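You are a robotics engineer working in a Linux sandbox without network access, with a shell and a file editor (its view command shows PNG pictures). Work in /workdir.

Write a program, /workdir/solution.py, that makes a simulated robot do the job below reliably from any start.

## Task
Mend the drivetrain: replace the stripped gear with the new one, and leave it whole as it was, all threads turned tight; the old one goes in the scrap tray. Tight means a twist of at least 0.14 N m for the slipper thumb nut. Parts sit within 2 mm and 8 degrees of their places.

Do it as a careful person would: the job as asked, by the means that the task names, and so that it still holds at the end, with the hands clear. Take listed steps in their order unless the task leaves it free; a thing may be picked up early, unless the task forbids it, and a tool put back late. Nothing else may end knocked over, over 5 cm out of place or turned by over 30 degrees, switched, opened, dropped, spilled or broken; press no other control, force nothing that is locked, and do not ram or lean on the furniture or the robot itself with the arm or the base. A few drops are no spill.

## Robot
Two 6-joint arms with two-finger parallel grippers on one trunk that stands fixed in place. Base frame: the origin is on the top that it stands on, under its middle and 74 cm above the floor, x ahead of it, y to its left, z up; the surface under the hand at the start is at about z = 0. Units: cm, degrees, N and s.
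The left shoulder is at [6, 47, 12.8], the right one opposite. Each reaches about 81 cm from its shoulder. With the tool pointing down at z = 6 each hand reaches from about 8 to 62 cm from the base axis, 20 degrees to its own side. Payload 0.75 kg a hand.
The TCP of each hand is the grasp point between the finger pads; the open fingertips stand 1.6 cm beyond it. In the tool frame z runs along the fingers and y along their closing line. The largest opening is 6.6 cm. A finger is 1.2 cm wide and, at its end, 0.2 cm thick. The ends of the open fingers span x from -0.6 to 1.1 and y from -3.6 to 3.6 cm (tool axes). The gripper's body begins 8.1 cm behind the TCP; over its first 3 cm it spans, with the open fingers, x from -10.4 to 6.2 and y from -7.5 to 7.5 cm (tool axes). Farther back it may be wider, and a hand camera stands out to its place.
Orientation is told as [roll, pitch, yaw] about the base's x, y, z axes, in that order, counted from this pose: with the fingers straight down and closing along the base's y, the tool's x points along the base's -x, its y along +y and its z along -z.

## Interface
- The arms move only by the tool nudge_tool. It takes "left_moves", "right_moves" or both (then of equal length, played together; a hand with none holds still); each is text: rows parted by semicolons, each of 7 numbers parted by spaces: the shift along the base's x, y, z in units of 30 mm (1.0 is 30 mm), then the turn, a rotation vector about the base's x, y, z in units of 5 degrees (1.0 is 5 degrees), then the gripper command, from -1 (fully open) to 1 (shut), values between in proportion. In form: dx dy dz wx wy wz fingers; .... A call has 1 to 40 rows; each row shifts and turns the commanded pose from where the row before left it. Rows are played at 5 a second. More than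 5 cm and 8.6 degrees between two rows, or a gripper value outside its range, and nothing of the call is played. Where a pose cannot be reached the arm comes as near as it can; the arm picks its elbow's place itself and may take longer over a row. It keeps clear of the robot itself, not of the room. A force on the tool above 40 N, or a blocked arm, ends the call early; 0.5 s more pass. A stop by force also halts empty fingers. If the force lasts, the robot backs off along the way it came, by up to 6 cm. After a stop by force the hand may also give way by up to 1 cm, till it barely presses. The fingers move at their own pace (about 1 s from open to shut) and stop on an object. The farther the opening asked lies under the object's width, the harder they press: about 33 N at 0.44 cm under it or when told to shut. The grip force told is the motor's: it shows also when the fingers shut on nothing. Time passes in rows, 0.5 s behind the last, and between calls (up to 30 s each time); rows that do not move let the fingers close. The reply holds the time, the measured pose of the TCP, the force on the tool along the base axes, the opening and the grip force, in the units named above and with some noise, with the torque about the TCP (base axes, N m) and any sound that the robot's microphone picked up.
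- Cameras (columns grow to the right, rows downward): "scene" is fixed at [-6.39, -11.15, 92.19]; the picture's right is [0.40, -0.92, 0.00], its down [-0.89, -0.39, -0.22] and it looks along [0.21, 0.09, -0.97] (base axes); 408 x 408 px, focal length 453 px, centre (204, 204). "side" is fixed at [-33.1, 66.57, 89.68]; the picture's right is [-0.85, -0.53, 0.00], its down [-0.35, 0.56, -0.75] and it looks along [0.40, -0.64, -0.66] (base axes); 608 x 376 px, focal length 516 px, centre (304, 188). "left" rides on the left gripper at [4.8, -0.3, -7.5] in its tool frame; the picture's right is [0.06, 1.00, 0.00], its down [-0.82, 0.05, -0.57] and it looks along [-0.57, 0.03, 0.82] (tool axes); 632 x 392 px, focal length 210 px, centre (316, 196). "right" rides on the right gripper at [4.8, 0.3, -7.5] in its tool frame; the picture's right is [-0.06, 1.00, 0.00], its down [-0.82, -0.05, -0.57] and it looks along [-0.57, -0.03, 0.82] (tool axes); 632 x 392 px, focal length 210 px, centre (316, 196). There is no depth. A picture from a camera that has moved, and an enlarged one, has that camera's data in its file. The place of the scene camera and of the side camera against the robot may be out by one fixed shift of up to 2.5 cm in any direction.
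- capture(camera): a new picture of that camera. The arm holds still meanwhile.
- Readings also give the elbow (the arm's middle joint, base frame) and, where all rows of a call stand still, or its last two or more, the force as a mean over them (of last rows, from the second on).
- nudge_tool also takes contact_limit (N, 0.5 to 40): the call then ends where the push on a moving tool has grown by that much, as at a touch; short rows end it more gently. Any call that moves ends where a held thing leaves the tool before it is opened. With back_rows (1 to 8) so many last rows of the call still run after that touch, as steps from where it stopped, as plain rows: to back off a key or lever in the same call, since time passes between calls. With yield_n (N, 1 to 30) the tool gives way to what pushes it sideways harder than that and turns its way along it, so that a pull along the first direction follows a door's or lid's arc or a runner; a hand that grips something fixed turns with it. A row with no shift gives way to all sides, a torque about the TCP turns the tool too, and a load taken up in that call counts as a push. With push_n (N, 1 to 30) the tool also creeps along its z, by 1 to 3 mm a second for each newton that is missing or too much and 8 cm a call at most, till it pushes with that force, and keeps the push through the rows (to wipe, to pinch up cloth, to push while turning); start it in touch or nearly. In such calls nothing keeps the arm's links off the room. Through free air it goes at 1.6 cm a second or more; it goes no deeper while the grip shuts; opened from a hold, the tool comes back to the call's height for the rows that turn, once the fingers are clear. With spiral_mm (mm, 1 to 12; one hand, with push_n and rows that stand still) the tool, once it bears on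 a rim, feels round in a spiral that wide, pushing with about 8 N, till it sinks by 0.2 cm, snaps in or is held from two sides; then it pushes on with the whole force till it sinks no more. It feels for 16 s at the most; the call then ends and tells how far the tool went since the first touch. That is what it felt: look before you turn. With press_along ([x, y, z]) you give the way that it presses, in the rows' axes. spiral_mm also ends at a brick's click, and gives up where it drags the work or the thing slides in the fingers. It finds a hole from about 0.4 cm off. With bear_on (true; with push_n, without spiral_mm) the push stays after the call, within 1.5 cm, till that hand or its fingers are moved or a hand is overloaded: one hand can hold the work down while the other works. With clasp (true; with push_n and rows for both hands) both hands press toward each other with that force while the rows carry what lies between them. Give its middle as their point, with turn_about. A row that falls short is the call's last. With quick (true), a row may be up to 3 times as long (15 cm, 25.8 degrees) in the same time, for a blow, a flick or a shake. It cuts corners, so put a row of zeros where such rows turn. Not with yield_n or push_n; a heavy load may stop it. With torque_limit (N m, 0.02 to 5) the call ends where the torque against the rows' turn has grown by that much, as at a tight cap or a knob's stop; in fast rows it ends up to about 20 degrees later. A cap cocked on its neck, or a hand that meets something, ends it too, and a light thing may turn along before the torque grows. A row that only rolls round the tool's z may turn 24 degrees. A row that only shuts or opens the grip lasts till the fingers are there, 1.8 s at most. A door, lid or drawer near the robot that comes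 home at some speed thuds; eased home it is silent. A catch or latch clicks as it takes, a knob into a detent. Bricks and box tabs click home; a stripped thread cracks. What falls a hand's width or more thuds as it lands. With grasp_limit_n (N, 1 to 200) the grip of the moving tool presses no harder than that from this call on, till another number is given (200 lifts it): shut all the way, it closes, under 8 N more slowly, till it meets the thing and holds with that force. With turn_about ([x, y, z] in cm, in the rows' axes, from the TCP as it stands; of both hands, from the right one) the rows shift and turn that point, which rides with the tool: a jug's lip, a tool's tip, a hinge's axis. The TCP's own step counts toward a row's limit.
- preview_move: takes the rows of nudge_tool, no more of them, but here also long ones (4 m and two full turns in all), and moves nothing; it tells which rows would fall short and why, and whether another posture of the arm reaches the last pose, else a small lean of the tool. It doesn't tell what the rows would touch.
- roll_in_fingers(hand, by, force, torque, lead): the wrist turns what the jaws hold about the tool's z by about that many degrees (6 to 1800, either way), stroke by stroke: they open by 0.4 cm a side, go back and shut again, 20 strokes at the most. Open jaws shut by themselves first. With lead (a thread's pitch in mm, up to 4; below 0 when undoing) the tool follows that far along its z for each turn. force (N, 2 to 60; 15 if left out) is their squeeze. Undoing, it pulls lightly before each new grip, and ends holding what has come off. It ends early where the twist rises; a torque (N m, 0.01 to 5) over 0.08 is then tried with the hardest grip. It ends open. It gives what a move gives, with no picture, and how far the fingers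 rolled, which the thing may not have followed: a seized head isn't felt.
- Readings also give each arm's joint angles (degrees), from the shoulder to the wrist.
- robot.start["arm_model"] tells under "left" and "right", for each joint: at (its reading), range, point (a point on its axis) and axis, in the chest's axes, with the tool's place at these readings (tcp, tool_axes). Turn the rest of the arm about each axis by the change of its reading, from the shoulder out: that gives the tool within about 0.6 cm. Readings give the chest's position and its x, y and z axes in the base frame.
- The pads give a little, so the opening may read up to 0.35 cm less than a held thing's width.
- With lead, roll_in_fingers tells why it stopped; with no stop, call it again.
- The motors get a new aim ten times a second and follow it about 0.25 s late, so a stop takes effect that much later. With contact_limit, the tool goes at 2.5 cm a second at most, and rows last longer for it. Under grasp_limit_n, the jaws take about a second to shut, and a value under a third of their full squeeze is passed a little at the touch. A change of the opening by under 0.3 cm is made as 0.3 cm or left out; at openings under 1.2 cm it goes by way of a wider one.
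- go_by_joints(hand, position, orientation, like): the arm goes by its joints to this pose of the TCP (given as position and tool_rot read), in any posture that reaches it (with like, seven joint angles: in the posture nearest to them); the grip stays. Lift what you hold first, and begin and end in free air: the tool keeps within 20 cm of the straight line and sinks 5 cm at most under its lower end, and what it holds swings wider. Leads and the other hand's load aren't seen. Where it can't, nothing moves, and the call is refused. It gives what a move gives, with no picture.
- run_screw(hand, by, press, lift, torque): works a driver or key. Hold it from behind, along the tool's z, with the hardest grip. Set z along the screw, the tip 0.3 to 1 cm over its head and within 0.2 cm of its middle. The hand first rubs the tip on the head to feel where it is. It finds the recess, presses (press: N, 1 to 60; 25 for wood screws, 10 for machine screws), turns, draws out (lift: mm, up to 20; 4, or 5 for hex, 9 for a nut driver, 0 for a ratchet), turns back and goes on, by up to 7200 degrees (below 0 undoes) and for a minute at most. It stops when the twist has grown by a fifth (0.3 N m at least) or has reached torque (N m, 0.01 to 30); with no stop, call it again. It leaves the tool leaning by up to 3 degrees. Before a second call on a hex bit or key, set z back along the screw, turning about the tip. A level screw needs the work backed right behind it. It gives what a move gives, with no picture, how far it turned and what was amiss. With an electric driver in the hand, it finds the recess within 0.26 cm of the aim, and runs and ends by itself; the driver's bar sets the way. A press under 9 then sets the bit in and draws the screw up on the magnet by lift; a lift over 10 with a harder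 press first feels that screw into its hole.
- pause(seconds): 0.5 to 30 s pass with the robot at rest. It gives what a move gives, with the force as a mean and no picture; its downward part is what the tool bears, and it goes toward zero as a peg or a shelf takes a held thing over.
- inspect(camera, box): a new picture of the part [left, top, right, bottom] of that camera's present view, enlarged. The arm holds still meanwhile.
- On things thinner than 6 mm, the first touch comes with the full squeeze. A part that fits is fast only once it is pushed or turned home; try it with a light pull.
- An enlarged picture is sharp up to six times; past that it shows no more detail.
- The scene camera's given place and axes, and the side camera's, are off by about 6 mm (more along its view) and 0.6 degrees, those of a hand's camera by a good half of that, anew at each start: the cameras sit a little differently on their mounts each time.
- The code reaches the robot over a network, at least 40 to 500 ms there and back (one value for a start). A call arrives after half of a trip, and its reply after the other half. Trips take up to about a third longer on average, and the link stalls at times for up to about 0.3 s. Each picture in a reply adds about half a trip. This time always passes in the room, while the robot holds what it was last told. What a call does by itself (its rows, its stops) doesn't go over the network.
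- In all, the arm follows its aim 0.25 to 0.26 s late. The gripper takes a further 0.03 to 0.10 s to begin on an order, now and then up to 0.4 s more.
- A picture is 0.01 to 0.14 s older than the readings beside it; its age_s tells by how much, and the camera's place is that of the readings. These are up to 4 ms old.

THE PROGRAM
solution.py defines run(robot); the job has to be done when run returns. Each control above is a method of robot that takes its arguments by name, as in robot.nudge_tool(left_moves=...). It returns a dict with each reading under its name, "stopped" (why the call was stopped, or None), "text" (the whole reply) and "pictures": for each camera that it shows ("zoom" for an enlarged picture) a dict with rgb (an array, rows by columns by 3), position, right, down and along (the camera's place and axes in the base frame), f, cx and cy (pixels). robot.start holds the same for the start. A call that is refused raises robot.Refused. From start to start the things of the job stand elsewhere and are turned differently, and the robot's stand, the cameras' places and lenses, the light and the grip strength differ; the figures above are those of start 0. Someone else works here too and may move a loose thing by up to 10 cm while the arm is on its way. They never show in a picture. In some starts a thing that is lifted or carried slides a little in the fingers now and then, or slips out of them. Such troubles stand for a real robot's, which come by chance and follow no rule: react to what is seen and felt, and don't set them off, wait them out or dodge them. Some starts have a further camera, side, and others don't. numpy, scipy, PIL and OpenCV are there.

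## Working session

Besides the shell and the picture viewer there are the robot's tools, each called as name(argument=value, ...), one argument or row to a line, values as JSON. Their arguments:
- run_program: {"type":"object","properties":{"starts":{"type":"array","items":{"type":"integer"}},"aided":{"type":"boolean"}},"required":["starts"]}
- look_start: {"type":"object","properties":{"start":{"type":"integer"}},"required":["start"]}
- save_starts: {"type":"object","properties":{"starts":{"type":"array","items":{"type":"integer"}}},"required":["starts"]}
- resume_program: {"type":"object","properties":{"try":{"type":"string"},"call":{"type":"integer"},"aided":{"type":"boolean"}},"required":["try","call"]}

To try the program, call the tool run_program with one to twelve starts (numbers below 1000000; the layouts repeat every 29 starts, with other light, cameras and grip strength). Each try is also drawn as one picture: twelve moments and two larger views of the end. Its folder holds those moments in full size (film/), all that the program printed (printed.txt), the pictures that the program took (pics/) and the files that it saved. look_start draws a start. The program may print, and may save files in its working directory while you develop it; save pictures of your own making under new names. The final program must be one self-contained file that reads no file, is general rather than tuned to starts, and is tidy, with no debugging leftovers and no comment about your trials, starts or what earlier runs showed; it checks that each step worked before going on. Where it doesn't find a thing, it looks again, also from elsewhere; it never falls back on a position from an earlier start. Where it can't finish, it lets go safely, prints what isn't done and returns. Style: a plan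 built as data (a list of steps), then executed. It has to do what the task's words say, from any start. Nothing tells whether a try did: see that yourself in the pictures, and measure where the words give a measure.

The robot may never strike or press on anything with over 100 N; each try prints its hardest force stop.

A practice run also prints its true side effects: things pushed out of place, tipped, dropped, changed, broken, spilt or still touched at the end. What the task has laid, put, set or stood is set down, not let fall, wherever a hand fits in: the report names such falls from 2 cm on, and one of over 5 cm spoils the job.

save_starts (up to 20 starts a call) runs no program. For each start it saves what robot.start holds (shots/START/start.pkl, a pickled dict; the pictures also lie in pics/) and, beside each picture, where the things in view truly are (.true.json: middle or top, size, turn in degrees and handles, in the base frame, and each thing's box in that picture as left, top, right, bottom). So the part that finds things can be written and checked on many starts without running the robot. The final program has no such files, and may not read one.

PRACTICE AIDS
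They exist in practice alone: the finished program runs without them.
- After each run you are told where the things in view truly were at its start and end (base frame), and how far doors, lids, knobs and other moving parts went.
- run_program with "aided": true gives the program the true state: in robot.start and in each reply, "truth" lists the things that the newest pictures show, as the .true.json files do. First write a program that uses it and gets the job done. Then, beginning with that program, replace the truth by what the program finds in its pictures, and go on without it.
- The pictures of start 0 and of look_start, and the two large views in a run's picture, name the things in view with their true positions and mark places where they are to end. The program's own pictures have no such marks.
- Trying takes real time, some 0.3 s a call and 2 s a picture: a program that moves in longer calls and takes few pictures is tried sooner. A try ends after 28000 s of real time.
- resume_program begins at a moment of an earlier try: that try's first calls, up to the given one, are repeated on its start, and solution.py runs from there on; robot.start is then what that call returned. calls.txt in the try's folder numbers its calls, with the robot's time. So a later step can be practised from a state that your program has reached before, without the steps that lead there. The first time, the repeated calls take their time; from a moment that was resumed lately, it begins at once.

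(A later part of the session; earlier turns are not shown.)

run_program(
  starts=[4000,4001,4002,4003,4004,4005,4006,4007,4008,4009,4010,4011],
)

```text
start 4000: the program ran to its end; ended at 866 s after 553 calls; force stops 0; side effects: none; picture: runs/042_start4000/film.png
truly, at the start (base frame, cm): motor unit middle [18.0, -6.0, 4.5], turned -76.0 degrees; new gear middle [15.4, 22.0, 1.9], turned -66.0 degrees; slipper thumb nut middle [17.6, -4.5, 9.2], turned -76.0 degrees; stripped gear middle [17.6, -4.5, 8.0], turned -76.0 degrees; scrap top [16.2, -23.4, 0.4], turned -84.0 degrees; leaflet middle [43.9, -2.3, 13.3], turned -74.0 degrees; orange phase lead middle [40.3, -45.9, 1.0]; orange bullet plug middle [49.5, -43.7, 1.3], turned -90.0 degrees; second lead board middle [42.8, -45.9, 0.4], turned -90.0 degrees; orange bullet plug middle [49.5, -48.1, 1.3], turned -90.0 degrees; scrap tray middle [16.2, -23.4, 1.4], turned -84.0 degrees; spares board middle [13.1, 21.0, 1.0], turned -66.0 degrees; blue phase lead middle [40.4, 41.7, 1.0]; blue bullet plug middle [49.5, 39.5, 1.3], turned -90.0 degrees
truly, at the end (base frame, cm): motor unit middle [19.2, -5.9, 4.5], turned -67.0 degrees; new gear middle [18.6, -4.5, 8.0], turned -7.0 degrees; slipper thumb nut middle [18.5, -4.5, 9.2], turned 76.0 degrees; stripped gear middle [16.0, -23.5, 0.9], turned -24.0 degrees; scrap top [16.3, -23.1, 0.4], turned -84.0 degrees; scrap tray middle [16.3, -23.1, 1.4], turned -84.0 degrees; spares board middle [13.1, 21.0, 1.0], turned -66.0 degrees; blue phase lead middle [40.4, 41.7, 1.0]; orange phase lead middle [40.3, -45.9, 1.0]; first lead board middle [42.8, 46.2, 0.4], turned -90.0 degrees; second lead board middle [42.8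, -45.9, 0.4], turned -90.0 degrees; yellow phase lead middle [40.3, 50.7, 1.0]; blue bullet plug middle [49.5, 39.5, 1.3], turned -90.0 degrees; orange bullet plug middle [49.5, -43.7, 1.3], turned -90.0 degrees; blue bullet plug middle [49.5, 43.9, 1.3], turned -90.0 degrees; orange bullet plug middle [49.5, -48.1, 1.3], turned -90.0 degrees
Done: find where the cameras sit on the hands.
Done: find the motor unit and the scrap tray.
Done: unscrew the thumb nut.
Done: set the nut aside.
Done: lift the stripped gear off.
Done: put the stripped gear in the scrap tray.
Done: fit the new gear.
Done: start the nut on its thread.
Done: turn the nut tight.
Done: take the hands clear.

start 4001: the program ran to its end; ended at 938 s after 603 calls; force stops 0; side effects: none; picture: runs/042_start4001/film.png
truly, at the start (base frame, cm): motor unit middle [19.5, -5.8, 4.5], turned -59.0 degrees; new gear middle [17.1, 14.5, 1.9], turned -94.0 degrees; slipper thumb nut middle [18.6, -4.5, 9.2], turned -59.0 degrees; stripped gear middle [18.6, -4.5, 8.0], turned -59.0 degrees; scrap top [15.6, -27.0, 0.4], turned -77.0 degrees; leaflet middle [42.0, -8.2, 13.3], turned -97.0 degrees; spares board middle [14.6, 14.7, 1.0], turned -94.0 degrees; scrap tray middle [15.6, -27.0, 1.4], turned -77.0 degrees; blue phase lead middle [40.4, 36.7, 1.0]; blue bullet plug middle [49.5, 34.5, 1.3], turned -90.0 degrees; orange phase lead middle [40.4, -50.9, 1.0]; second lead board middle [42.8, -50.9, 0.4], turned -90.0 degrees; orange bullet plug middle [49.6, -48.7, 1.3], turned -90.0 degrees; blue bullet plug middle [49.5, 38.9, 1.3], turned -90.0 degrees; first lead board middle [42.8, 41.2, 0.4], turned -90.0 degrees; yellow phase lead middle [40.3, 45.7, 1.0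]
truly, at the end (base frame, cm): motor unit middle [19.5, -5.9, 4.5], turned -58.0 degrees; new gear middle [18.6, -4.5, 8.0], turned -59.0 degrees; slipper thumb nut middle [18.6, -4.5, 9.2], turned 29.0 degrees; stripped gear middle [15.3, -27.0, 0.9], turned -50.0 degrees; scrap top [15.7, -26.7, 0.4], turned -77.0 degrees; scrap tray middle [15.7, -26.7, 1.4], turned -77.0 degrees; blue phase lead middle [40.4, 36.7, 1.0]; spares board middle [14.6, 14.8, 1.0], turned -94.0 degrees; yellow phase lead middle [40.3, 45.7, 1.0]; first lead board middle [42.8, 41.2, 0.4], turned -90.0 degrees; leaflet middle [42.0, -8.2, 13.3], turned -97.0 degrees; orange phase lead middle [40.4, -50.9, 1.0]; blue bullet plug middle [49.5, 34.5, 1.3], turned -90.0 degrees; blue bullet plug middle [49.5, 38.9, 1.3], turned -90.0 degrees; yellow bullet plug middle [49.5, 43.5, 1.3], turned -90.0 degrees; second lead board middle [42.8, -50.9, 0.4], turned -90.0 degrees
Done: find where the cameras sit on the hands.
Done: find the motor unit and the scrap tray.
Done: unscrew the thumb nut.
Done: set the nut aside.
Done: lift the stripped gear off.
Done: put the stripped gear in the scrap tray.
Done: fit the new gear.
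Done: start the nut on its thread.
Done: turn the nut tight.
Done: take the hands clear.

start 4002: the program ran to its end; ended at 760 s after 520 calls; force stops 0; side effects: none; picture: runs/042_start4002/film.png
truly, at the start (base frame, cm): motor unit middle [19.8, -2.2, 4.5], turned -69.0 degrees; new gear middle [18.2, 19.0, 1.9], turned -96.0 degrees; slipper thumb nut middle [19.3, -0.7, 9.2], turned -69.0 degrees; stripped gear middle [19.3, -0.7, 8.0], turned -69.0 degrees; scrap top [16.3, -24.1, 0.4], turned -67.0 degrees; leaflet middle [43.0, 0.1, 13.3], turned -78.0 degrees; scrap tray middle [16.3, -24.1, 1.4], turned -67.0 degrees; spares board middle [15.7, 19.2, 1.0], turned -96.0 degrees; orange phase lead middle [40.3, -45.9, 1.0]; second lead board middle [42.8, -45.9, 0.4], turned -90.0 degrees; orange bullet plug middle [49.5, -43.7, 1.3], turned -90.0 degrees; blue phase lead middle [40.4, 41.7, 1.0]; blue bullet plug middle [49.5, 39.5, 1.3], turned -90.0 degrees; orange bullet plug middle [49.5, -48.1, 1.3], turned -90.0 degrees; blue bullet plug middle [49.5, 43.9, 1.3], turned -90.0 degrees; first lead board middle [42.8, 46.2, 0.4], turned -90.0 degrees
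truly, at the end (base frame, cm): motor unit middle [19.8, -2.2, 4.5], turned -69.0 degrees; new gear middle [19.2, -0.8, 8.0], turned -70.0 degrees; slipper thumb nut middle [19.3, -0.7, 9.2], turned -14.0 degrees; stripped gear middle [15.8, -24.2, 0.9], turned -27.0 degrees; scrap top [16.4, -24.0, 0.4], turned -67.0 degrees; scrap tray middle [16.4, -24.0, 1.4], turned -67.0 degrees; spares board middle [15.7, 19.2, 1.0], turned -96.0 degrees; blue phase lead middle [40.4, 41.7, 1.0]; orange phase lead middle [40.3, -45.9, 1.0]; second lead board middle [42.8, -45.9, 0.4], turned -90.0 degrees; first lead board middle [42.8, 46.2, 0.4], turned -90.0 degrees; yellow phase lead middle [40.3, 50.7, 1.0]; blue bullet plug middle [49.5, 39.5, 1.3], turned -90.0 degrees; orange bullet plug middle [49.5, -43.7, 1.3], turned -90.0 degrees; blue bullet plug middle [49.5, 43.9, 1.3], turned -90.0 degrees; orange bullet plug middle [49.5, -48.1, 1.3], turned -90.0 degrees
Done: find where the cameras sit on the hands.
Done: find the motor unit and the scrap tray.
Done: unscrew the thumb nut.
Done: set the nut aside.
Done: lift the stripped gear off.
Done: put the stripped gear in the scrap tray.
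Done: fit the new gear.
Done: start the nut on its thread.
Done: turn the nut tight.
Done: take the hands clear.

start 4003: the program ran to its end; ended at 920 s after 528 calls; force stops 0; side effects: none; picture: runs/042_start4003/film.png
truly, at the start (base frame, cm): motor unit middle [18.5, -1.9, 4.5], turned -109.0 degrees; new gear middle [16.5, 20.3, 1.9], turned -94.0 degrees; slipper thumb nut middle [19.0, -0.4, 9.2], turned -109.0 degrees; stripped gear middle [19.0, -0.4, 8.0], turned -109.0 degrees; scrap top [12.5, -26.3, 0.4], turned -102.0 degrees; leaflet middle [39.6, -1.0, 13.3], turned -92.0 degrees; spares board middle [14.0, 20.5, 1.0], turned -94.0 degrees; scrap tray middle [12.5, -26.3, 1.4], turned -102.0 degrees; blue phase lead middle [40.4, 41.7, 1.0]; blue bullet plug middle [49.5, 39.5, 1.3], turned -90.0 degrees; orange phase lead middle [40.3, -45.9, 1.0]; blue bullet plug middle [49.5, 43.9, 1.3], turned -90.0 degrees; first lead board middle [42.8, 46.2, 0.4], turned -90.0 degrees; second lead board middle [42.8, -45.9, 0.4], turned -90.0 degrees; orange bullet plug middle [49.5, -43.7, 1.3], turned -90.0 degrees; yellow phase lead middle [40.3, 50.7, 1.0]
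truly, at the end (base frame, cm): motor unit middle [18.5, -1.9, 4.5], turned -109.0 degrees; new gear middle [19.0, -0.4, 8.0], turned -48.0 degrees; slipper thumb nut middle [19.0, -0.4, 9.2], turned -124.0 degrees; stripped gear middle [12.1, -26.4, 0.9], turned -134.0 degrees; scrap top [12.2, -26.0, 0.4], turned -102.0 degrees; scrap tray middle [12.2, -26.0, 1.4], turned -102.0 degrees; spares board middle [13.9, 20.5, 1.0], turned -94.0 degrees; blue phase lead middle [40.4, 41.7, 1.0]; orange phase lead middle [40.3, -45.9, 1.0]; first lead board middle [42.8, 46.2, 0.4], turned -90.0 degrees; second lead board middle [42.8, -45.9, 0.4], turned -90.0 degrees; yellow phase lead middle [40.3, 50.7, 1.0]; blue bullet plug middle [49.5, 39.5, 1.3], turned -90.0 degrees; blue bullet plug middle [49.5, 43.9, 1.3], turned -90.0 degrees; orange bullet plug middle [49.5, -43.7, 1.3], turned -90.0 degrees; leaflet middle [39.6, -1.0, 13.3], turned -92.0 degrees
Done: find where the cameras sit on the hands.
Done: find the motor unit and the scrap tray.
Done: unscrew the thumb nut.
Done: set the nut aside.
Done: lift the stripped gear off.
Done: put the stripped gear in the scrap tray.
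Done: fit the new gear.
Done: start the nut on its thread.
Done: turn the nut tight.
Done: take the hands clear.

start 4004: the program ran to its end; ended at 879 s after 621 calls; force stops 0; side effects: none; picture: runs/042_start4004/film.png
truly, at the start (base frame, cm): motor unit middle [19.9, 1.7, 4.5], turned -101.0 degrees; new gear middle [18.0, 20.8, 1.9], turned -91.0 degrees; slipper thumb nut middle [20.2, 3.2, 9.2], turned -101.0 degrees; stripped gear middle [20.2, 3.2, 8.0], turned -101.0 degrees; scrap top [14.2, -23.8, 0.4], turned -94.0 degrees; leaflet middle [43.1, 0.9, 13.3], turned -88.0 degrees; scrap tray middle [14.2, -23.8, 1.4], turned -94.0 degrees; spares board middle [15.5, 20.8, 1.0], turned -91.0 degrees; blue phase lead middle [40.4, 41.7, 1.0]; orange phase lead middle [40.3, -45.9, 1.0]; blue bullet plug middle [49.5, 39.5, 1.3], turned -90.0 degrees; second lead board middle [42.8, -45.9, 0.4], turned -90.0 degrees; orange bullet plug middle [49.5, -43.7, 1.3], turned -90.0 degrees; first lead board middle [42.8, 46.2, 0.4], turned -90.0 degrees; blue bullet plug middle [49.5, 43.9, 1.3], turned -90.0 degrees; orange bullet plug middle [49.5, -48.1, 1.3], turned -90.0 degrees
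truly, at the end (base frame, cm): motor unit middle [19.9, 1.7, 4.5], turned -101.0 degrees; new gear middle [20.2, 3.2, 8.0], turned -41.0 degrees; slipper thumb nut middle [20.2, 3.2, 9.2], turned -130.0 degrees; stripped gear middle [13.5, -23.8, 0.9], turned -42.0 degrees; scrap top [13.9, -23.7, 0.4], turned -94.0 degrees; scrap tray middle [13.9, -23.7, 1.4], turned -94.0 degrees; spares board middle [15.4, 20.9, 1.0], turned -91.0 degrees; blue phase lead middle [40.4, 41.7, 1.0]; orange phase lead middle [40.3, -45.9, 1.0]; second lead board middle [42.8, -45.9, 0.4], turned -90.0 degrees; first lead board middle [42.8, 46.2, 0.4], turned -90.0 degrees; yellow phase lead middle [40.3, 50.7, 1.0]; blue bullet plug middle [49.5, 39.5, 1.3], turned -90.0 degrees; orange bullet plug middle [49.5, -43.7, 1.3], turned -90.0 degrees; blue bullet plug middle [49.5, 43.9, 1.3], turned -90.0 degrees; orange bullet plug middle [49.5, -48.1, 1.3], turned -90.0 degrees
Done: find where the cameras sit on the hands.
Done: find the motor unit and the scrap tray.
Done: unscrew the thumb nut.
Done: set the nut aside.
Done: lift the stripped gear off.
Done: put the stripped gear in the scrap tray.
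Done: fit the new gear.
Done: start the nut on its thread.
Done: turn the nut tight.
Done: take the hands clear.

start 4005: the program ran to its end; ended at 1072 s after 718 calls; force stops 0; side effects: none; picture: runs/042_start4005/film.png
truly, at the start (base frame, cm): motor unit middle [17.2, -2.5, 4.5], turned -79.0 degrees; new gear middle [16.2, 20.3, 1.9], turned -88.0 degrees; slipper thumb nut middle [16.9, -0.9, 9.2], turned -79.0 degrees; stripped gear middle [16.9, -0.9, 8.0], turned -79.0 degrees; scrap top [13.2, -26.2, 0.4], turned -81.0 degrees; leaflet middle [39.9, -0.4, 13.3], turned -80.0 degrees; scrap tray middle [13.2, -26.2, 1.4], turned -81.0 degrees; spares board middle [13.7, 20.2, 1.0], turned -88.0 degrees; blue phase lead middle [40.4, 41.7, 1.0]; blue bullet plug middle [49.5, 39.5, 1.3], turned -90.0 degrees; orange phase lead middle [40.3, -45.9, 1.0]; second lead board middle [42.8, -45.9, 0.4], turned -90.0 degrees; orange bullet plug middle [49.5, -43.7, 1.3], turned -90.0 degrees; first lead board middle [42.8, 46.2, 0.4], turned -90.0 degrees; orange bullet plug middle [49.5, -48.1, 1.3], turned -90.0 degrees; yellow phase lead middle [40.3, 50.7, 1.0]
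truly, at the end (base frame, cm): motor unit middle [17.2, -2.5, 4.5], turned -79.0 degrees; new gear middle [16.9, -0.9, 8.0], turned -79.0 degrees; slipper thumb nut middle [16.9, -0.9, 9.2], turned -14.0 degrees; stripped gear middle [12.8, -26.6, 0.9], turned -18.0 degrees; scrap top [13.2, -26.2, 0.4], turned -81.0 degrees; scrap tray middle [13.2, -26.2, 1.4], turned -81.0 degrees; spares board middle [13.7, 20.2, 1.0], turned -88.0 degrees; blue phase lead middle [40.4, 41.7, 1.0]; orange phase lead middle [40.3, -45.9, 1.0]; first lead board middle [42.8, 46.2, 0.4], turned -90.0 degrees; yellow phase lead middle [40.3, 50.7, 1.0]; second lead board middle [42.8, -45.9, 0.4], turned -90.0 degrees; blue bullet plug middle [49.5, 39.5, 1.3], turned -90.0 degrees; blue bullet plug middle [49.5, 43.9, 1.3], turned -90.0 degrees; orange bullet plug middle [49.5, -43.7, 1.3], turned -90.0 degrees; yellow bullet plug middle [49.5, 48.5, 1.3], turned -90.0 degrees
Done: find where the cameras sit on the hands.
Done: find the motor unit and the scrap tray.
Done: unscrew the thumb nut.
Done: set the nut aside.
Done: lift the stripped gear off.
Done: put the stripped gear in the scrap tray.
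Done: fit the new gear.
Done: start the nut on its thread.
Done: turn the nut tight.
Done: take the hands clear.

start 4006: the program ran to its end; ended at 965 s after 532 calls; force stops 0; side effects: none; picture: runs/042_start4006/film.png
truly, at the start (base frame, cm): motor unit middle [15.7, -6.6, 4.5], turned -103.0 degrees; new gear middle [18.0, 17.6, 1.9], turned -87.0 degrees; slipper thumb nut middle [16.1, -5.1, 9.2], turned -103.0 degrees; stripped gear middle [16.1, -5.1, 8.0], turned -103.0 degrees; scrap top [12.4, -25.8, 0.4], turned -95.0 degrees; yellow phase lead middle [40.3, 50.7, 1.0]; blue phase lead middle [40.4, 41.7, 1.0]; first lead board middle [42.8, 46.2, 0.4], turned -90.0 degrees; yellow bullet plug middle [49.5, 48.5, 1.3], turned -90.0 degrees; blue bullet plug middle [49.5, 43.9, 1.3], turned -90.0 degrees; yellow bullet plug middle [49.5, 52.9, 1.3], turned -90.0 degrees; blue bullet plug middle [49.5, 39.5, 1.3], turned -90.0 degrees; scrap tray middle [12.4, -25.8, 1.4], turned -95.0 degrees; orange phase lead middle [40.4, -45.9, 1.0]; second lead board middle [42.8, -45.9, 0.4], turned -90.0 degrees; orange bullet plug middle [49.6, -43.7, 1.3], turned -90.0 degrees
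truly, at the end (base frame, cm): motor unit middle [15.7, -6.7, 4.5], turned -103.0 degrees; new gear middle [16.1, -5.1, 8.0], turned -104.0 degrees; slipper thumb nut middle [16.1, -5.1, 9.2], turned -17.0 degrees; stripped gear middle [12.1, -25.6, 0.9], turned -62.0 degrees; scrap top [12.5, -25.4, 0.4], turned -95.0 degrees; scrap tray middle [12.5, -25.4, 1.4], turned -95.0 degrees; spares board middle [15.5, 17.4, 1.0], turned -87.0 degrees; blue phase lead middle [40.4, 41.7, 1.0]; orange phase lead middle [40.4, -45.9, 1.0]; first lead board middle [42.8, 46.2, 0.4], turned -90.0 degrees; yellow phase lead middle [40.3, 50.7, 1.0]; second lead board middle [42.8, -45.9, 0.4], turned -90.0 degrees; blue bullet plug middle [49.5, 39.5, 1.3], turned -90.0 degrees; blue bullet plug middle [49.5, 43.9, 1.3], turned -90.0 degrees; orange bullet plug middle [49.6, -43.7, 1.3], turned -90.0 degrees; yellow bullet plug middle [49.5, 48.5, 1.3], turned -90.0 degrees
Done: find where the cameras sit on the hands.
Done: find the motor unit and the scrap tray.
Done: unscrew the thumb nut.
Done: set the nut aside.
Done: lift the stripped gear off.
Done: put the stripped gear in the scrap tray.
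Done: fit the new gear.
Done: start the nut on its thread.
Done: turn the nut tight.
Done: take the hands clear.

start 4007: the program ran to its end; ended at 939 s after 514 calls; force stops 0; side effects: none; picture: runs/042_start4007/film.png
truly, at the start (base frame, cm): motor unit middle [15.3, -6.5, 4.5], turned -83.0 degrees; new gear middle [10.5, 14.8, 1.9], turned -92.0 degrees; slipper thumb nut middle [15.1, -4.9, 9.2], turned -83.0 degrees; stripped gear middle [15.1, -4.9, 8.0], turned -83.0 degrees; scrap top [12.7, -26.9, 0.4], turned -105.0 degrees; leaflet middle [36.0, -3.9, 13.3], turned -94.0 degrees; orange phase lead middle [35.4, -50.9, 1.0]; second lead board middle [37.8, -50.9, 0.4], turned -90.0 degrees; orange bullet plug middle [44.6, -48.7, 1.3], turned -90.0 degrees; orange bullet plug middle [44.6, -53.1, 1.3], turned -90.0 degrees; spares board middle [8.0, 14.9, 1.0], turned -92.0 degrees; scrap tray middle [12.7, -26.9, 1.4], turned -105.0 degrees; blue phase lead middle [35.4, 36.7, 1.0]; blue bullet plug middle [44.5, 34.5, 1.3], turned -90.0 degrees
truly, at the end (base frame, cm): motor unit middle [15.3, -6.6, 4.5], turned -83.0 degrees; new gear middle [15.1, -5.0, 8.0], turned -83.0 degrees; slipper thumb nut middle [15.1, -5.0, 9.2], turned -13.0 degrees; stripped gear middle [11.5, -26.9, 0.9], turned -28.0 degrees; scrap top [12.5, -27.3, 0.4], turned -105.0 degrees; scrap tray middle [12.5, -27.3, 1.4], turned -105.0 degrees; blue phase lead middle [35.4, 36.7, 1.0]; first lead board middle [37.8, 41.2, 0.4], turned -90.0 degrees; yellow phase lead middle [35.3, 45.7, 1.0]; spares board middle [8.0, 14.9, 1.0], turned -92.0 degrees; blue bullet plug middle [44.5, 34.5, 1.3], turned -90.0 degrees; orange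 phase lead middle [35.4, -50.9, 1.0]; blue bullet plug middle [44.5, 38.9, 1.3], turned -90.0 degrees; yellow bullet plug middle [44.5, 43.5, 1.3], turned -90.0 degrees; second lead board middle [37.8, -50.9, 0.4], turned -90.0 degrees; leaflet middle [36.0, -3.9, 13.3], turned -94.0 degrees
Done: find where the cameras sit on the hands.
Done: find the motor unit and the scrap tray.
Done: unscrew the thumb nut.
Done: set the nut aside.
Done: lift the stripped gear off.
Done: put the stripped gear in the scrap tray.
Done: fit the new gear.
Done: start the nut on its thread.
Done: turn the nut tight.
Done: take the hands clear.

start 4008: the program ran to its end; ended at 429 s after 296 calls; force stops 0; side effects: none; picture: runs/042_start4008/film.png
truly, at the start (base frame, cm): motor unit middle [18.7, -5.1, 4.5], turned -66.0 degrees; new gear middle [16.3, 14.0, 1.9], turned -99.0 degrees; slipper thumb nut middle [18.0, -3.7, 9.2], turned -66.0 degrees; stripped gear middle [18.0, -3.7, 8.0], turned -66.0 degrees; scrap top [17.5, -24.9, 0.4], turned -80.0 degrees; leaflet middle [40.2, -9.1, 13.3], turned -83.0 degrees; orange phase lead middle [40.3, -50.9, 1.0]; orange bullet plug middle [49.5, -48.7, 1.3], turned -90.0 degrees; second lead board middle [42.8, -50.9, 0.4], turned -90.0 degrees; scrap tray middle [17.5, -24.9, 1.4], turned -80.0 degrees; orange bullet plug middle [49.5, -53.1, 1.3], turned -90.0 degrees; spares board middle [13.8, 14.3, 1.0], turned -99.0 degrees; blue phase lead middle [40.4, 36.7, 1.0]; blue bullet plug middle [49.5, 34.5, 1.3], turned -90.0 degrees; blue bullet plug middle [49.5, 38.9, 1.3], turned -90.0 degrees; first lead board middle [42.8, 41.2, 0.4], turned -90.0 degrees
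truly, at the end (base frame, cm): motor unit middle [18.7, -5.1, 4.5], turned -66.0 degrees; new gear middle [18.0, -3.7, 8.0], turned -67.0 degrees; slipper thumb nut middle [16.2, -37.8, 0.7], turned -46.0 degrees; stripped gear middle [16.9, -25.3, 0.9], turned -54.0 degrees; scrap top [17.2, -25.5, 0.4], turned -79.0 degrees; scrap tray middle [17.2, -25.5, 1.4], turned -79.0 degrees; blue phase lead middle [40.4, 36.7, 1.0]; spares board middle [13.8, 14.4, 1.0], turned -98.0 degrees; first lead board middle [42.8, 41.2, 0.4], turned -90.0 degrees; leaflet middle [40.2, -9.1, 13.3], turned -83.0 degrees; orange phase lead middle [40.3, -50.9, 1.0]; blue bullet plug middle [49.5, 34.5, 1.3], turned -90.0 degrees; second lead board middle [42.8, -50.9, 0.4], turned -90.0 degrees; blue bullet plug middle [49.5, 38.9, 1.3], turned -90.0 degrees; orange bullet plug middle [49.5, -48.7, 1.3], turned -90.0 degrees; orange bullet plug middle [49.5, -53.1, 1.3], turned -90.0 degrees
Done: find where the cameras sit on the hands.
Done: find the motor unit and the scrap tray.
Done: unscrew the thumb nut.
Done: set the nut aside.
Done: lift the stripped gear off.
Done: put the stripped gear in the scrap tray.
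Done: fit the new gear.
Trying to start the nut on its thread: the right hand is held up: out of reach.
Trying to start the nut on its thread: the right hand is held up: out of reach.
Trying to start the nut on its thread: the right hand is held up: out of reach.
Trying to start the nut on its thread: the right hand is held up: out of reach.
Not done: start the nut on its thread; turn the nut tight; take the hands clear.

start 4009: the program ran to its end; ended at 1051 s after 760 calls; force stops 0; side effects: none; picture: runs/042_start4009/film.png
truly, at the start (base frame, cm): motor unit middle [16.7, -7.6, 4.5], turned -91.0 degrees; new gear middle [10.1, 15.6, 1.9], turned -102.0 degrees; slipper thumb nut middle [16.7, -6.0, 9.2], turned -91.0 degrees; stripped gear middle [16.7, -6.0, 8.0], turned -91.0 degrees; scrap top [10.5, -28.1, 0.4], turned -81.0 degrees; leaflet middle [38.7, -5.5, 13.3], turned -86.0 degrees; orange phase lead middle [35.4, -50.9, 1.0]; second lead board middle [37.8, -50.9, 0.4], turned -90.0 degrees; scrap tray middle [10.5, -28.1, 1.4], turned -81.0 degrees; orange bullet plug middle [44.6, -48.7, 1.3], turned -90.0 degrees; spares board middle [7.7, 16.2, 1.0], turned -102.0 degrees; orange bullet plug middle [44.6, -53.1, 1.3], turned -90.0 degrees; blue phase lead middle [35.4, 36.7, 1.0]
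truly, at the end (base frame, cm): motor unit middle [16.7, -7.6, 4.5], turned -91.0 degrees; new gear middle [16.7, -6.0, 8.0], turned -97.0 degrees; slipper thumb nut middle [16.7, -6.0, 9.2], turned -13.0 degrees; stripped gear middle [10.4, -28.2, 0.9], turned -16.0 degrees; scrap top [10.5, -27.8, 0.4], turned -81.0 degrees; scrap tray middle [10.5, -27.8, 1.4], turned -81.0 degrees; blue phase lead middle [35.4, 36.7, 1.0]; first lead board middle [37.8, 41.2, 0.4], turned -90.0 degrees; spares board middle [7.7, 16.2, 1.0], turned -102.0 degrees; blue bullet plug middle [44.5, 34.5, 1.3], turned -90.0 degrees; orange phase lead middle [35.4, -50.9, 1.0]; second lead board middle [37.8, -50.9, 0.4], turned -90.0 degrees; leaflet middle [38.7, -5.5, 13.3], turned -86.0 degrees; orange bullet plug middle [44.6, -48.7, 1.3], turned -90.0 degrees; orange bullet plug middle [44.6, -53.1, 1.3], turned -90.0 degrees
Done: find where the cameras sit on the hands.
Done: find the motor unit and the scrap tray.
Done: unscrew the thumb nut.
Done: set the nut aside.
Done: lift the stripped gear off.
Done: put the stripped gear in the scrap tray.
Done: fit the new gear.
Trying to start the nut on its thread: the nut does not catch its thread.
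Done: start the nut on its thread.
Done: turn the nut tight.
Done: take the hands clear.

start 4010: the program ran to its end; ended at 894 s after 620 calls; force stops 0; side effects: none; picture: runs/042_start4010/film.png
truly, at the start (base frame, cm): motor unit middle [16.2, 0.4, 4.5], turned -59.0 degrees; new gear middle [16.6, 19.4, 1.9], turned -85.0 degrees; slipper thumb nut middle [15.3, 1.7, 9.2], turned -59.0 degrees; stripped gear middle [15.3, 1.7, 8.0], turned -59.0 degrees; scrap top [17.6, -25.2, 0.4], turned -102.0 degrees; leaflet middle [42.5, -0.2, 13.3], turned -80.0 degrees; scrap tray middle [17.6, -25.2, 1.4], turned -102.0 degrees; spares board middle [14.1, 19.2, 1.0], turned -85.0 degrees; blue phase lead middle [40.4, 41.7, 1.0]; orange phase lead middle [40.4, -45.9, 1.0]; second lead board middle [42.8, -45.9, 0.4], turned -90.0 degrees; orange bullet plug middle [49.6, -43.7, 1.3], turned -90.0 degrees; first lead board middle [42.8, 46.2, 0.4], turned -90.0 degrees; orange bullet plug middle [49.6, -48.1, 1.3], turned -90.0 degrees; yellow phase lead middle [40.3, 50.7, 1.0]
truly, at the end (base frame, cm): motor unit middle [16.2, 0.4, 4.5], turned -59.0 degrees; new gear middle [15.3, 1.8, 8.0], turned -59.0 degrees; slipper thumb nut middle [15.3, 1.7, 9.2], turned -96.0 degrees; stripped gear middle [16.7, -25.3, 0.9], turned -35.0 degrees; scrap top [17.1, -25.6, 0.4], turned -102.0 degrees; scrap tray middle [17.1, -25.6, 1.4], turned -102.0 degrees; spares board middle [14.0, 19.4, 1.0], turned -85.0 degrees; blue phase lead middle [40.4, 41.7, 1.0]; orange phase lead middle [40.4, -45.9, 1.0]; first lead board middle [42.8, 46.2, 0.4], turned -90.0 degrees; second lead board middle [42.8, -45.9, 0.4], turned -90.0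 degrees; yellow phase lead middle [40.3, 50.7, 1.0]; blue bullet plug middle [49.5, 43.9, 1.3], turned -90.0 degrees; orange bullet plug middle [49.6, -43.7, 1.3], turned -90.0 degrees; orange bullet plug middle [49.6, -48.1, 1.3], turned -90.0 degrees; yellow bullet plug middle [49.5, 48.5, 1.3], turned -90.0 degrees
Done: find where the cameras sit on the hands.
Done: find the motor unit and the scrap tray.
Done: unscrew the thumb nut.
Done: set the nut aside.
Done: lift the stripped gear off.
Done: put the stripped gear in the scrap tray.
Done: fit the new gear.
Done: start the nut on its thread.
Done: turn the nut tight.
Done: take the hands clear.

start 4011: the program ran to its end; ended at 722 s after 518 calls; force stops 0; side effects: none; picture: runs/042_start4011/film.png
truly, at the start (base frame, cm): motor unit middle [19.6, -8.1, 4.5], turned -119.0 degrees; new gear middle [18.0, 16.2, 1.9], turned -82.0 degrees; slipper thumb nut middle [20.4, -6.7, 9.2], turned -119.0 degrees; stripped gear middle [20.4, -6.7, 8.0], turned -119.0 degrees; scrap top [12.7, -27.0, 0.4], turned -111.0 degrees; leaflet middle [42.1, -4.7, 13.3], turned -81.0 degrees; spares board middle [15.5, 15.9, 1.0], turned -82.0 degrees; scrap tray middle [12.7, -27.0, 1.4], turned -111.0 degrees; orange phase lead middle [40.3, -50.9, 1.0]; second lead board middle [42.8, -50.9, 0.4], turned -90.0 degrees; orange bullet plug middle [49.5, -48.7, 1.3], turned -90.0 degrees; orange bullet plug middle [49.5, -53.1, 1.3], turned -90.0 degrees; blue phase lead middle [40.4, 36.7, 1.0]; blue bullet plug middle [49.5, 34.5, 1.3], turned -90.0 degrees
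truly, at the end (base frame, cm): motor unit middle [19.6, -8.1, 4.5], turned -119.0 degrees; new gear middle [20.4, -6.7, 8.0], turned -58.0 degrees; slipper thumb nut middle [20.4, -6.7, 9.2], turned -113.0 degrees; stripped gear middle [11.5, -26.7, 0.9], turned -179.0 degrees; scrap top [12.9, -26.7, 0.4], turned -111.0 degrees; scrap tray middle [12.9, -26.7, 1.4], turned -111.0 degrees; spares board middle [15.5, 16.0, 1.0], turned -81.0 degrees; blue phase lead middle [40.4, 36.7, 1.0]; yellow phase lead middle [40.3, 45.7, 1.0]; first lead board middle [42.8, 41.2, 0.4], turned -90.0 degrees; orange phase lead middle [40.3, -50.9, 1.0]; blue bullet plug middle [49.5, 34.5, 1.3], turned -90.0 degrees; blue bullet plug middle [49.5, 38.9, 1.3], turned -90.0 degrees; second lead board middle [42.8, -50.9, 0.4], turned -90.0 degrees; yellow bullet plug middle [49.5, 43.5, 1.3], turned -90.0 degrees; leaflet middle [42.1, -4.7, 13.3], turned -81.0 degrees
Done: find where the cameras sit on the hands.
Done: find the motor unit and the scrap tray.
Done: unscrew the thumb nut.
Done: set the nut aside.
Done: lift the stripped gear off.
Done: put the stripped gear in the scrap tray.
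Done: fit the new gear.
Done: start the nut on its thread.
Done: turn the nut tight.
Done: take the hands clear.
```

```bash
cd /workdir; tail -50 runs/042_start4008/calls.txt | tr '\n' ';'; ls runs/042_start4008/pics | grep png | tail -22 | tr '\n' ' '; cat dev/e.py; cat dev/build.sh; cat dev/dbg.py
```

```text
247 372.9 s nudge_tool;248 373.7 s nudge_tool;249 374.5 s nudge_tool;250 375.3 s nudge_tool;251 376.1 s nudge_tool;252 376.9 s nudge_tool;253 377.8 s nudge_tool;254 378.6 s nudge_tool;255 379.4 s nudge_tool;256 380.2 s nudge_tool;257 381.0 s nudge_tool;258 381.8 s nudge_tool;259 382.1 s inspect;260 383.4 s nudge_tool;261 385.4 s nudge_tool;262 385.6 s inspect;263 385.8 s inspect;264 386.9 s nudge_tool;265 390.6 s nudge_tool;266 391.5 s nudge_tool;267 393.0 s nudge_tool;268 394.6 s nudge_tool;269 394.7 s inspect;270 397.8 s nudge_tool;271 397.9 s inspect;272 398.1 s capture;273 398.4 s inspect;274 400.2 s nudge_tool;275 401.6 s nudge_tool;276 401.7 s inspect;277 404.8 s nudge_tool;278 405.6 s nudge_tool;279 407.9 s nudge_tool;280 409.0 s nudge_tool;281 409.1 s inspect;282 411.6 s nudge_tool;283 412.4 s nudge_tool;284 413.2 s nudge_tool;285 414.4 s nudge_tool;286 415.6 s nudge_tool;287 415.7 s inspect;288 418.4 s nudge_tool;289 419.2 s nudge_tool;290 421.2 s nudge_tool;291 422.4 s nudge_tool;292 422.5 s inspect;293 424.8 s nudge_tool;294 425.6 s nudge_tool;295 427.4 s nudge_tool;296 429.0 s nudge_tool;257_zoom.png 260_zoom.png 261_zoom.png 264_zoom.png 265_zoom.png 268_zoom.png 269_zoom.png 276_zoom.png 277_zoom.png 283_zoom.png 284_zoom.png 297_zoom.png 300_zoom.png 301_zoom.png 308_zoom.png 310_zoom.png 311_right.png 312_zoom.png 315_zoom.png 320_zoom.png 327_zoom.png 332_zoom.png def run(robot):
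    instrument(); VERBOSE[0] = 2
    steps(Repair(Spy(robot)))
#!/bin/bash
# build.sh [experiment.py]: library + debug helpers + experiment -> solution.py ; also dev/lib.py
cd /workdir
cat src/[1-8]*.py dev/dbg.py > dev/lib.py
if [ -n "$1" ]; then cat dev/lib.py "$1" > solution.py; fi
import pickle, sys, time, traceback
np.set_printoptions(suppress=True, linewidth=200, precision=3)
_N = [0]; CALLS = [0]; VERBOSE = [1]; LAST = {}
def truth(reply, name):
    return next((t for t in reply.get('truth', []) if t['name'] == name), None)
def keep(view, tag, **extra):
    _N[0] += 1
    d = dict(rgb=view.rgb.astype(np.uint8), f=view.f, cx=view.centre[0], cy=view.centre[1], camera=view.camera, blockers=view.blockers, **extra)
    pickle.dump(d, open('v%03d_%s.pkl' % (_N[0], tag), 'wb'))
    cv2.imwrite('v%03d_%s.jpg' % (_N[0], tag), d['rgb'][..., ::-1])
    return view
def unkeep(path):
    d = pickle.load(open(path, 'rb')); v = View(d, d['camera'], d['blockers']); v.extra = d; return v
def overlay(view, shape, frame, k=1.5, im=None):
    im = cv2.resize(view.rgb.astype(np.uint8), None, fx=k, fy=k, interpolation=cv2.INTER_CUBIC) if im is None else im
    m = match_outline(view, shape, frame, 3.0)
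    if m:
        pts, edges, nor, met = m; uv = view.project(apply(frame, pts)); e = ((uv - edges) * nor).sum(1)
        for u, o, r in zip(uv, met, e):
            cv2.circle(im, tuple(np.clip(u * k, -9999, 9999).astype(int).tolist()), 1, (0, 255, 0) if o and abs(r) < 1.2 else (255, 255, 0) if o else (255, 0, 255), -1)
    return im
def show(f): return '%s lean %s yaw %.1f' % (f[:3, 3].round(2), (-turn_vector(levelling(f))[:2]).round(1), yaw_of(f))
NAMES = ['motor unit', 'slipper thumb nut', 'stripped gear', 'new gear']
SHOWN = {}
def truths(names=NAMES):
    out = []
    for n in names:
        t = truth(LAST, n)
        if t:
            s = '%s%s y%.0f t%s' % (n[:3], t['centre'], t['yaw'], t['tilt'])
            if SHOWN.get(n) != s: out.append(s)
            SHOWN[n] = s
    return ' '.join(out)
class Spy:
    def __init__(self, robot): self._r, self.start, self.Refused = robot, robot.start, robot.Refused
    def __getattr__(self, name):
        def call(**k):
            r = getattr(self._r, name)(**k); CALLS[0] += 1; LAST.update(r)
            if r.get('stopped') or r.get('sound') or 'out of reach' in r.get('text', '') or 'sound' in r.get('text', ''):
                print('  !! c%d' % CALLS[0], r.get('stopped'), r.get('sound'), [l[:200] for l in r['text'].split('\n') if 'reach' in l or 'sound' in l])
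            return r
        return call
def stamp(): return 'c%d t%.0f' % (CALLS[0], LAST.get('time_s', 0))
def brief(h, tag=''):
    r = h.reply
    print(stamp(), tag, h.side[0], h.place, 'yaw %.1f lean %.1f J1 %.1f' % (h.yaw, h.lean, h.joints[0]), 'F', np.round(r[h.side + '_ft_force']), 'Mz', r[h.side + '_moment'][2], 'gap', h.gap, truths())
def wrap(cls, name, after):
    old = getattr(cls, name)
    def new(self, *a, **k):
        c0 = CALLS[0]; out = old(self, *a, **k); after(self, a, k, out, CALLS[0] - c0); return out
    setattr(cls, name, new)
def instrument():
    global refine, detect
    wrap(Hand, 'look', lambda h, a, k, v, n: keep(v, h.side[0] + ('z' if a else 'w'), tool=h.pose, truth=LAST.get('truth'), gap=h.gap))
    wrap(Hand, 'go', lambda h, a, k, ok, n: (n and VERBOSE[0]) and print('   go', h.side[0], a[0][:3, 3].round(1), 'in', a[1] if len(a) > 1 else 1, 'n', n, '' if ok else 'FAILED', h.error_to(a[0]).round(2)))
    wrap(Hand, 'set_gap', lambda h, a, k, o, n: VERBOSE[0] > 1 and brief(h, 'gap'))
    wrap(Bench, 'see', lambda b, a, k, o, n: print('  see v%03d' % _N[0], a[0].side[0], a[1].name, ('WIDE ' if n > 1 else '') + (show(b.at[a[1].name]) + ' share %.2f %d' % LAST['fit'][1:] if o else 'NONE'), 'tilt', turn_vector(a[0].tilt)[:2].round(1)))
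    wrap(Bench, 'check_load', lambda b, a, k, o, n: print('  load v%03d' % _N[0] if o else '  LOAD NOT SEEN v%03d' % _N[0], a[0].load.thing.name, held(a[0]), 'share %.2f %d' % LAST['fit'][1:], 'gap', a[0].gap, truths()))
    wrap(Bench, 'grasp', lambda b, a, k, o, n: print('  grasp', a[1].name, held(a[0]), 'gap', a[0].gap))
    wrap(Hand, 'sink', lambda h, a, k, o, n: brief(h, 'sank %s in %d' % (o, n)))
    wrap(Hand, 'rise', lambda h, a, k, o, n: VERBOSE[0] and brief(h, 'rise %.2f' % a[0]))
    wrap(Hand, 'advance', lambda h, a, k, o, n: VERBOSE[0] > 1 and sys._getframe(2).f_code.co_name == 'sink' and brief(h, 'step %.2f' % a[0][2]))
    wrap(Hand, 'twist', lambda h, a, k, o, n: VERBOSE[0] and brief(h, 'twist %.0f' % a[0]))
    wrap(Repair, 'nut_comes_away', lambda b, a, k, o, n: print('  COMES AWAY', o, 'undone %.2f' % b.undone))
    wrap(Repair, 'plan_stroke', lambda b, a, k, o, n: print('  stroke', tuple(o)))
    wrap(Bench, 'easiest', lambda b, a, k, o, n: sys._getframe(2).f_code.co_name == 'grip_on' and print('  grip', o.place.round(1), round(o.yaw), round(o.lean), 'ease %.2f' % b.ease(a[0], o, *a[2:])))
    wrap(Bench, 'seen_on', lambda b, a, k, o, n: print('  SEEN', a[1].name, 'on', a[2].name, o))
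    def turned(b, a, k, o, n):
        f = sys._getframe(2)
        if f.f_code.co_name == 'tighten_nut' and f.f_locals['usual'] is not None:
            L = f.f_locals; e = b.right.reply['right_moment'][2] - np.polyval(L['usual'], a[0])
            if L['near'] or e > 0.08 or L['strain'] > 0: print('T %.2f %.0f %.2f %.2f' % (b.undone, a[0], e, L['strain']), b.right.gap)
    wrap(Repair, 'turn_nut', turned)
    old_refine, old_detect = refine, detect
    def refine(*a, **k):
        f = old_refine(*a, **k)
        if f: LAST['fit'] = f
        return f
    def detect(*a, **k):
        f = old_detect(*a, **k)
        if f: LAST['fit'] = f
        return f
def save(job, tag):
    d = {k: v for k, v in job.__dict__.items() if k not in ('left', 'right', 'robot', 'hands')}
    d['stroke'] = job.stroke and tuple(job.stroke)
    for h in (job.left, job.right):
        d[h.side] = {k: v for k, v in h.__dict__.items() if k not in ('robot', 'load')}
        d[h.side]['load'] = h.load and (h.load.thing.name, h.load.seat)
    pickle.dump(dict(job=d, calls=CALLS[0], n=_N[0]), open(tag + '.state', 'wb')); print('=====', tag, stamp(), truths())
def load(robot, path):
    d = pickle.load(open(path, 'rb')); CALLS[0] = d['calls']; job = Repair.__new__(Repair); spy = Spy(robot)
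    for k, v in d['job'].items():
        if k in ('left', 'right'):
            h = Hand.__new__(Hand); h.__dict__.update(v); h.robot = spy
            if h.load: h.load = Load({t.name: t for t in (NUT, NEW_GEAR, OLD_GEAR)}[h.load[0]], h.load[1])
            v = h
        setattr(job, k, Stroke(*v) if k == 'stroke' and v else v)
    job.robot = spy; job.hands = job.left, job.right
    return job
def held(h): return show(pose(turn([0, 0, -h.yaw])) @ shifted(h.pose @ h.load.seat, -h.place))

def steps(job, first=0, last=99):
    try:
        for step in PLAN[first:last]:
            if not carry_out(job, step):
                print('GAVE UP', step.aim); save(job, 'trouble'); attempt(job, Repair.empty_hands); attempt(job, Repair.clear_hands); break
            save(job, step.action.__name__)
            if step.action.__name__ == 'survey': print('LEAFLET', show(job.at['leaflet']) if 'leaflet' in job.at else None)
    except Exception: traceback.print_exc(file=sys.stdout)
    print('.' * 2600)
def cut(s): return s
def resume(robot, path, call):
    job = load(robot, path); CALLS[0] = call; LAST.update(robot.start)
    for h in (job.left, job.right): h.read(robot.start)
    return job
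```

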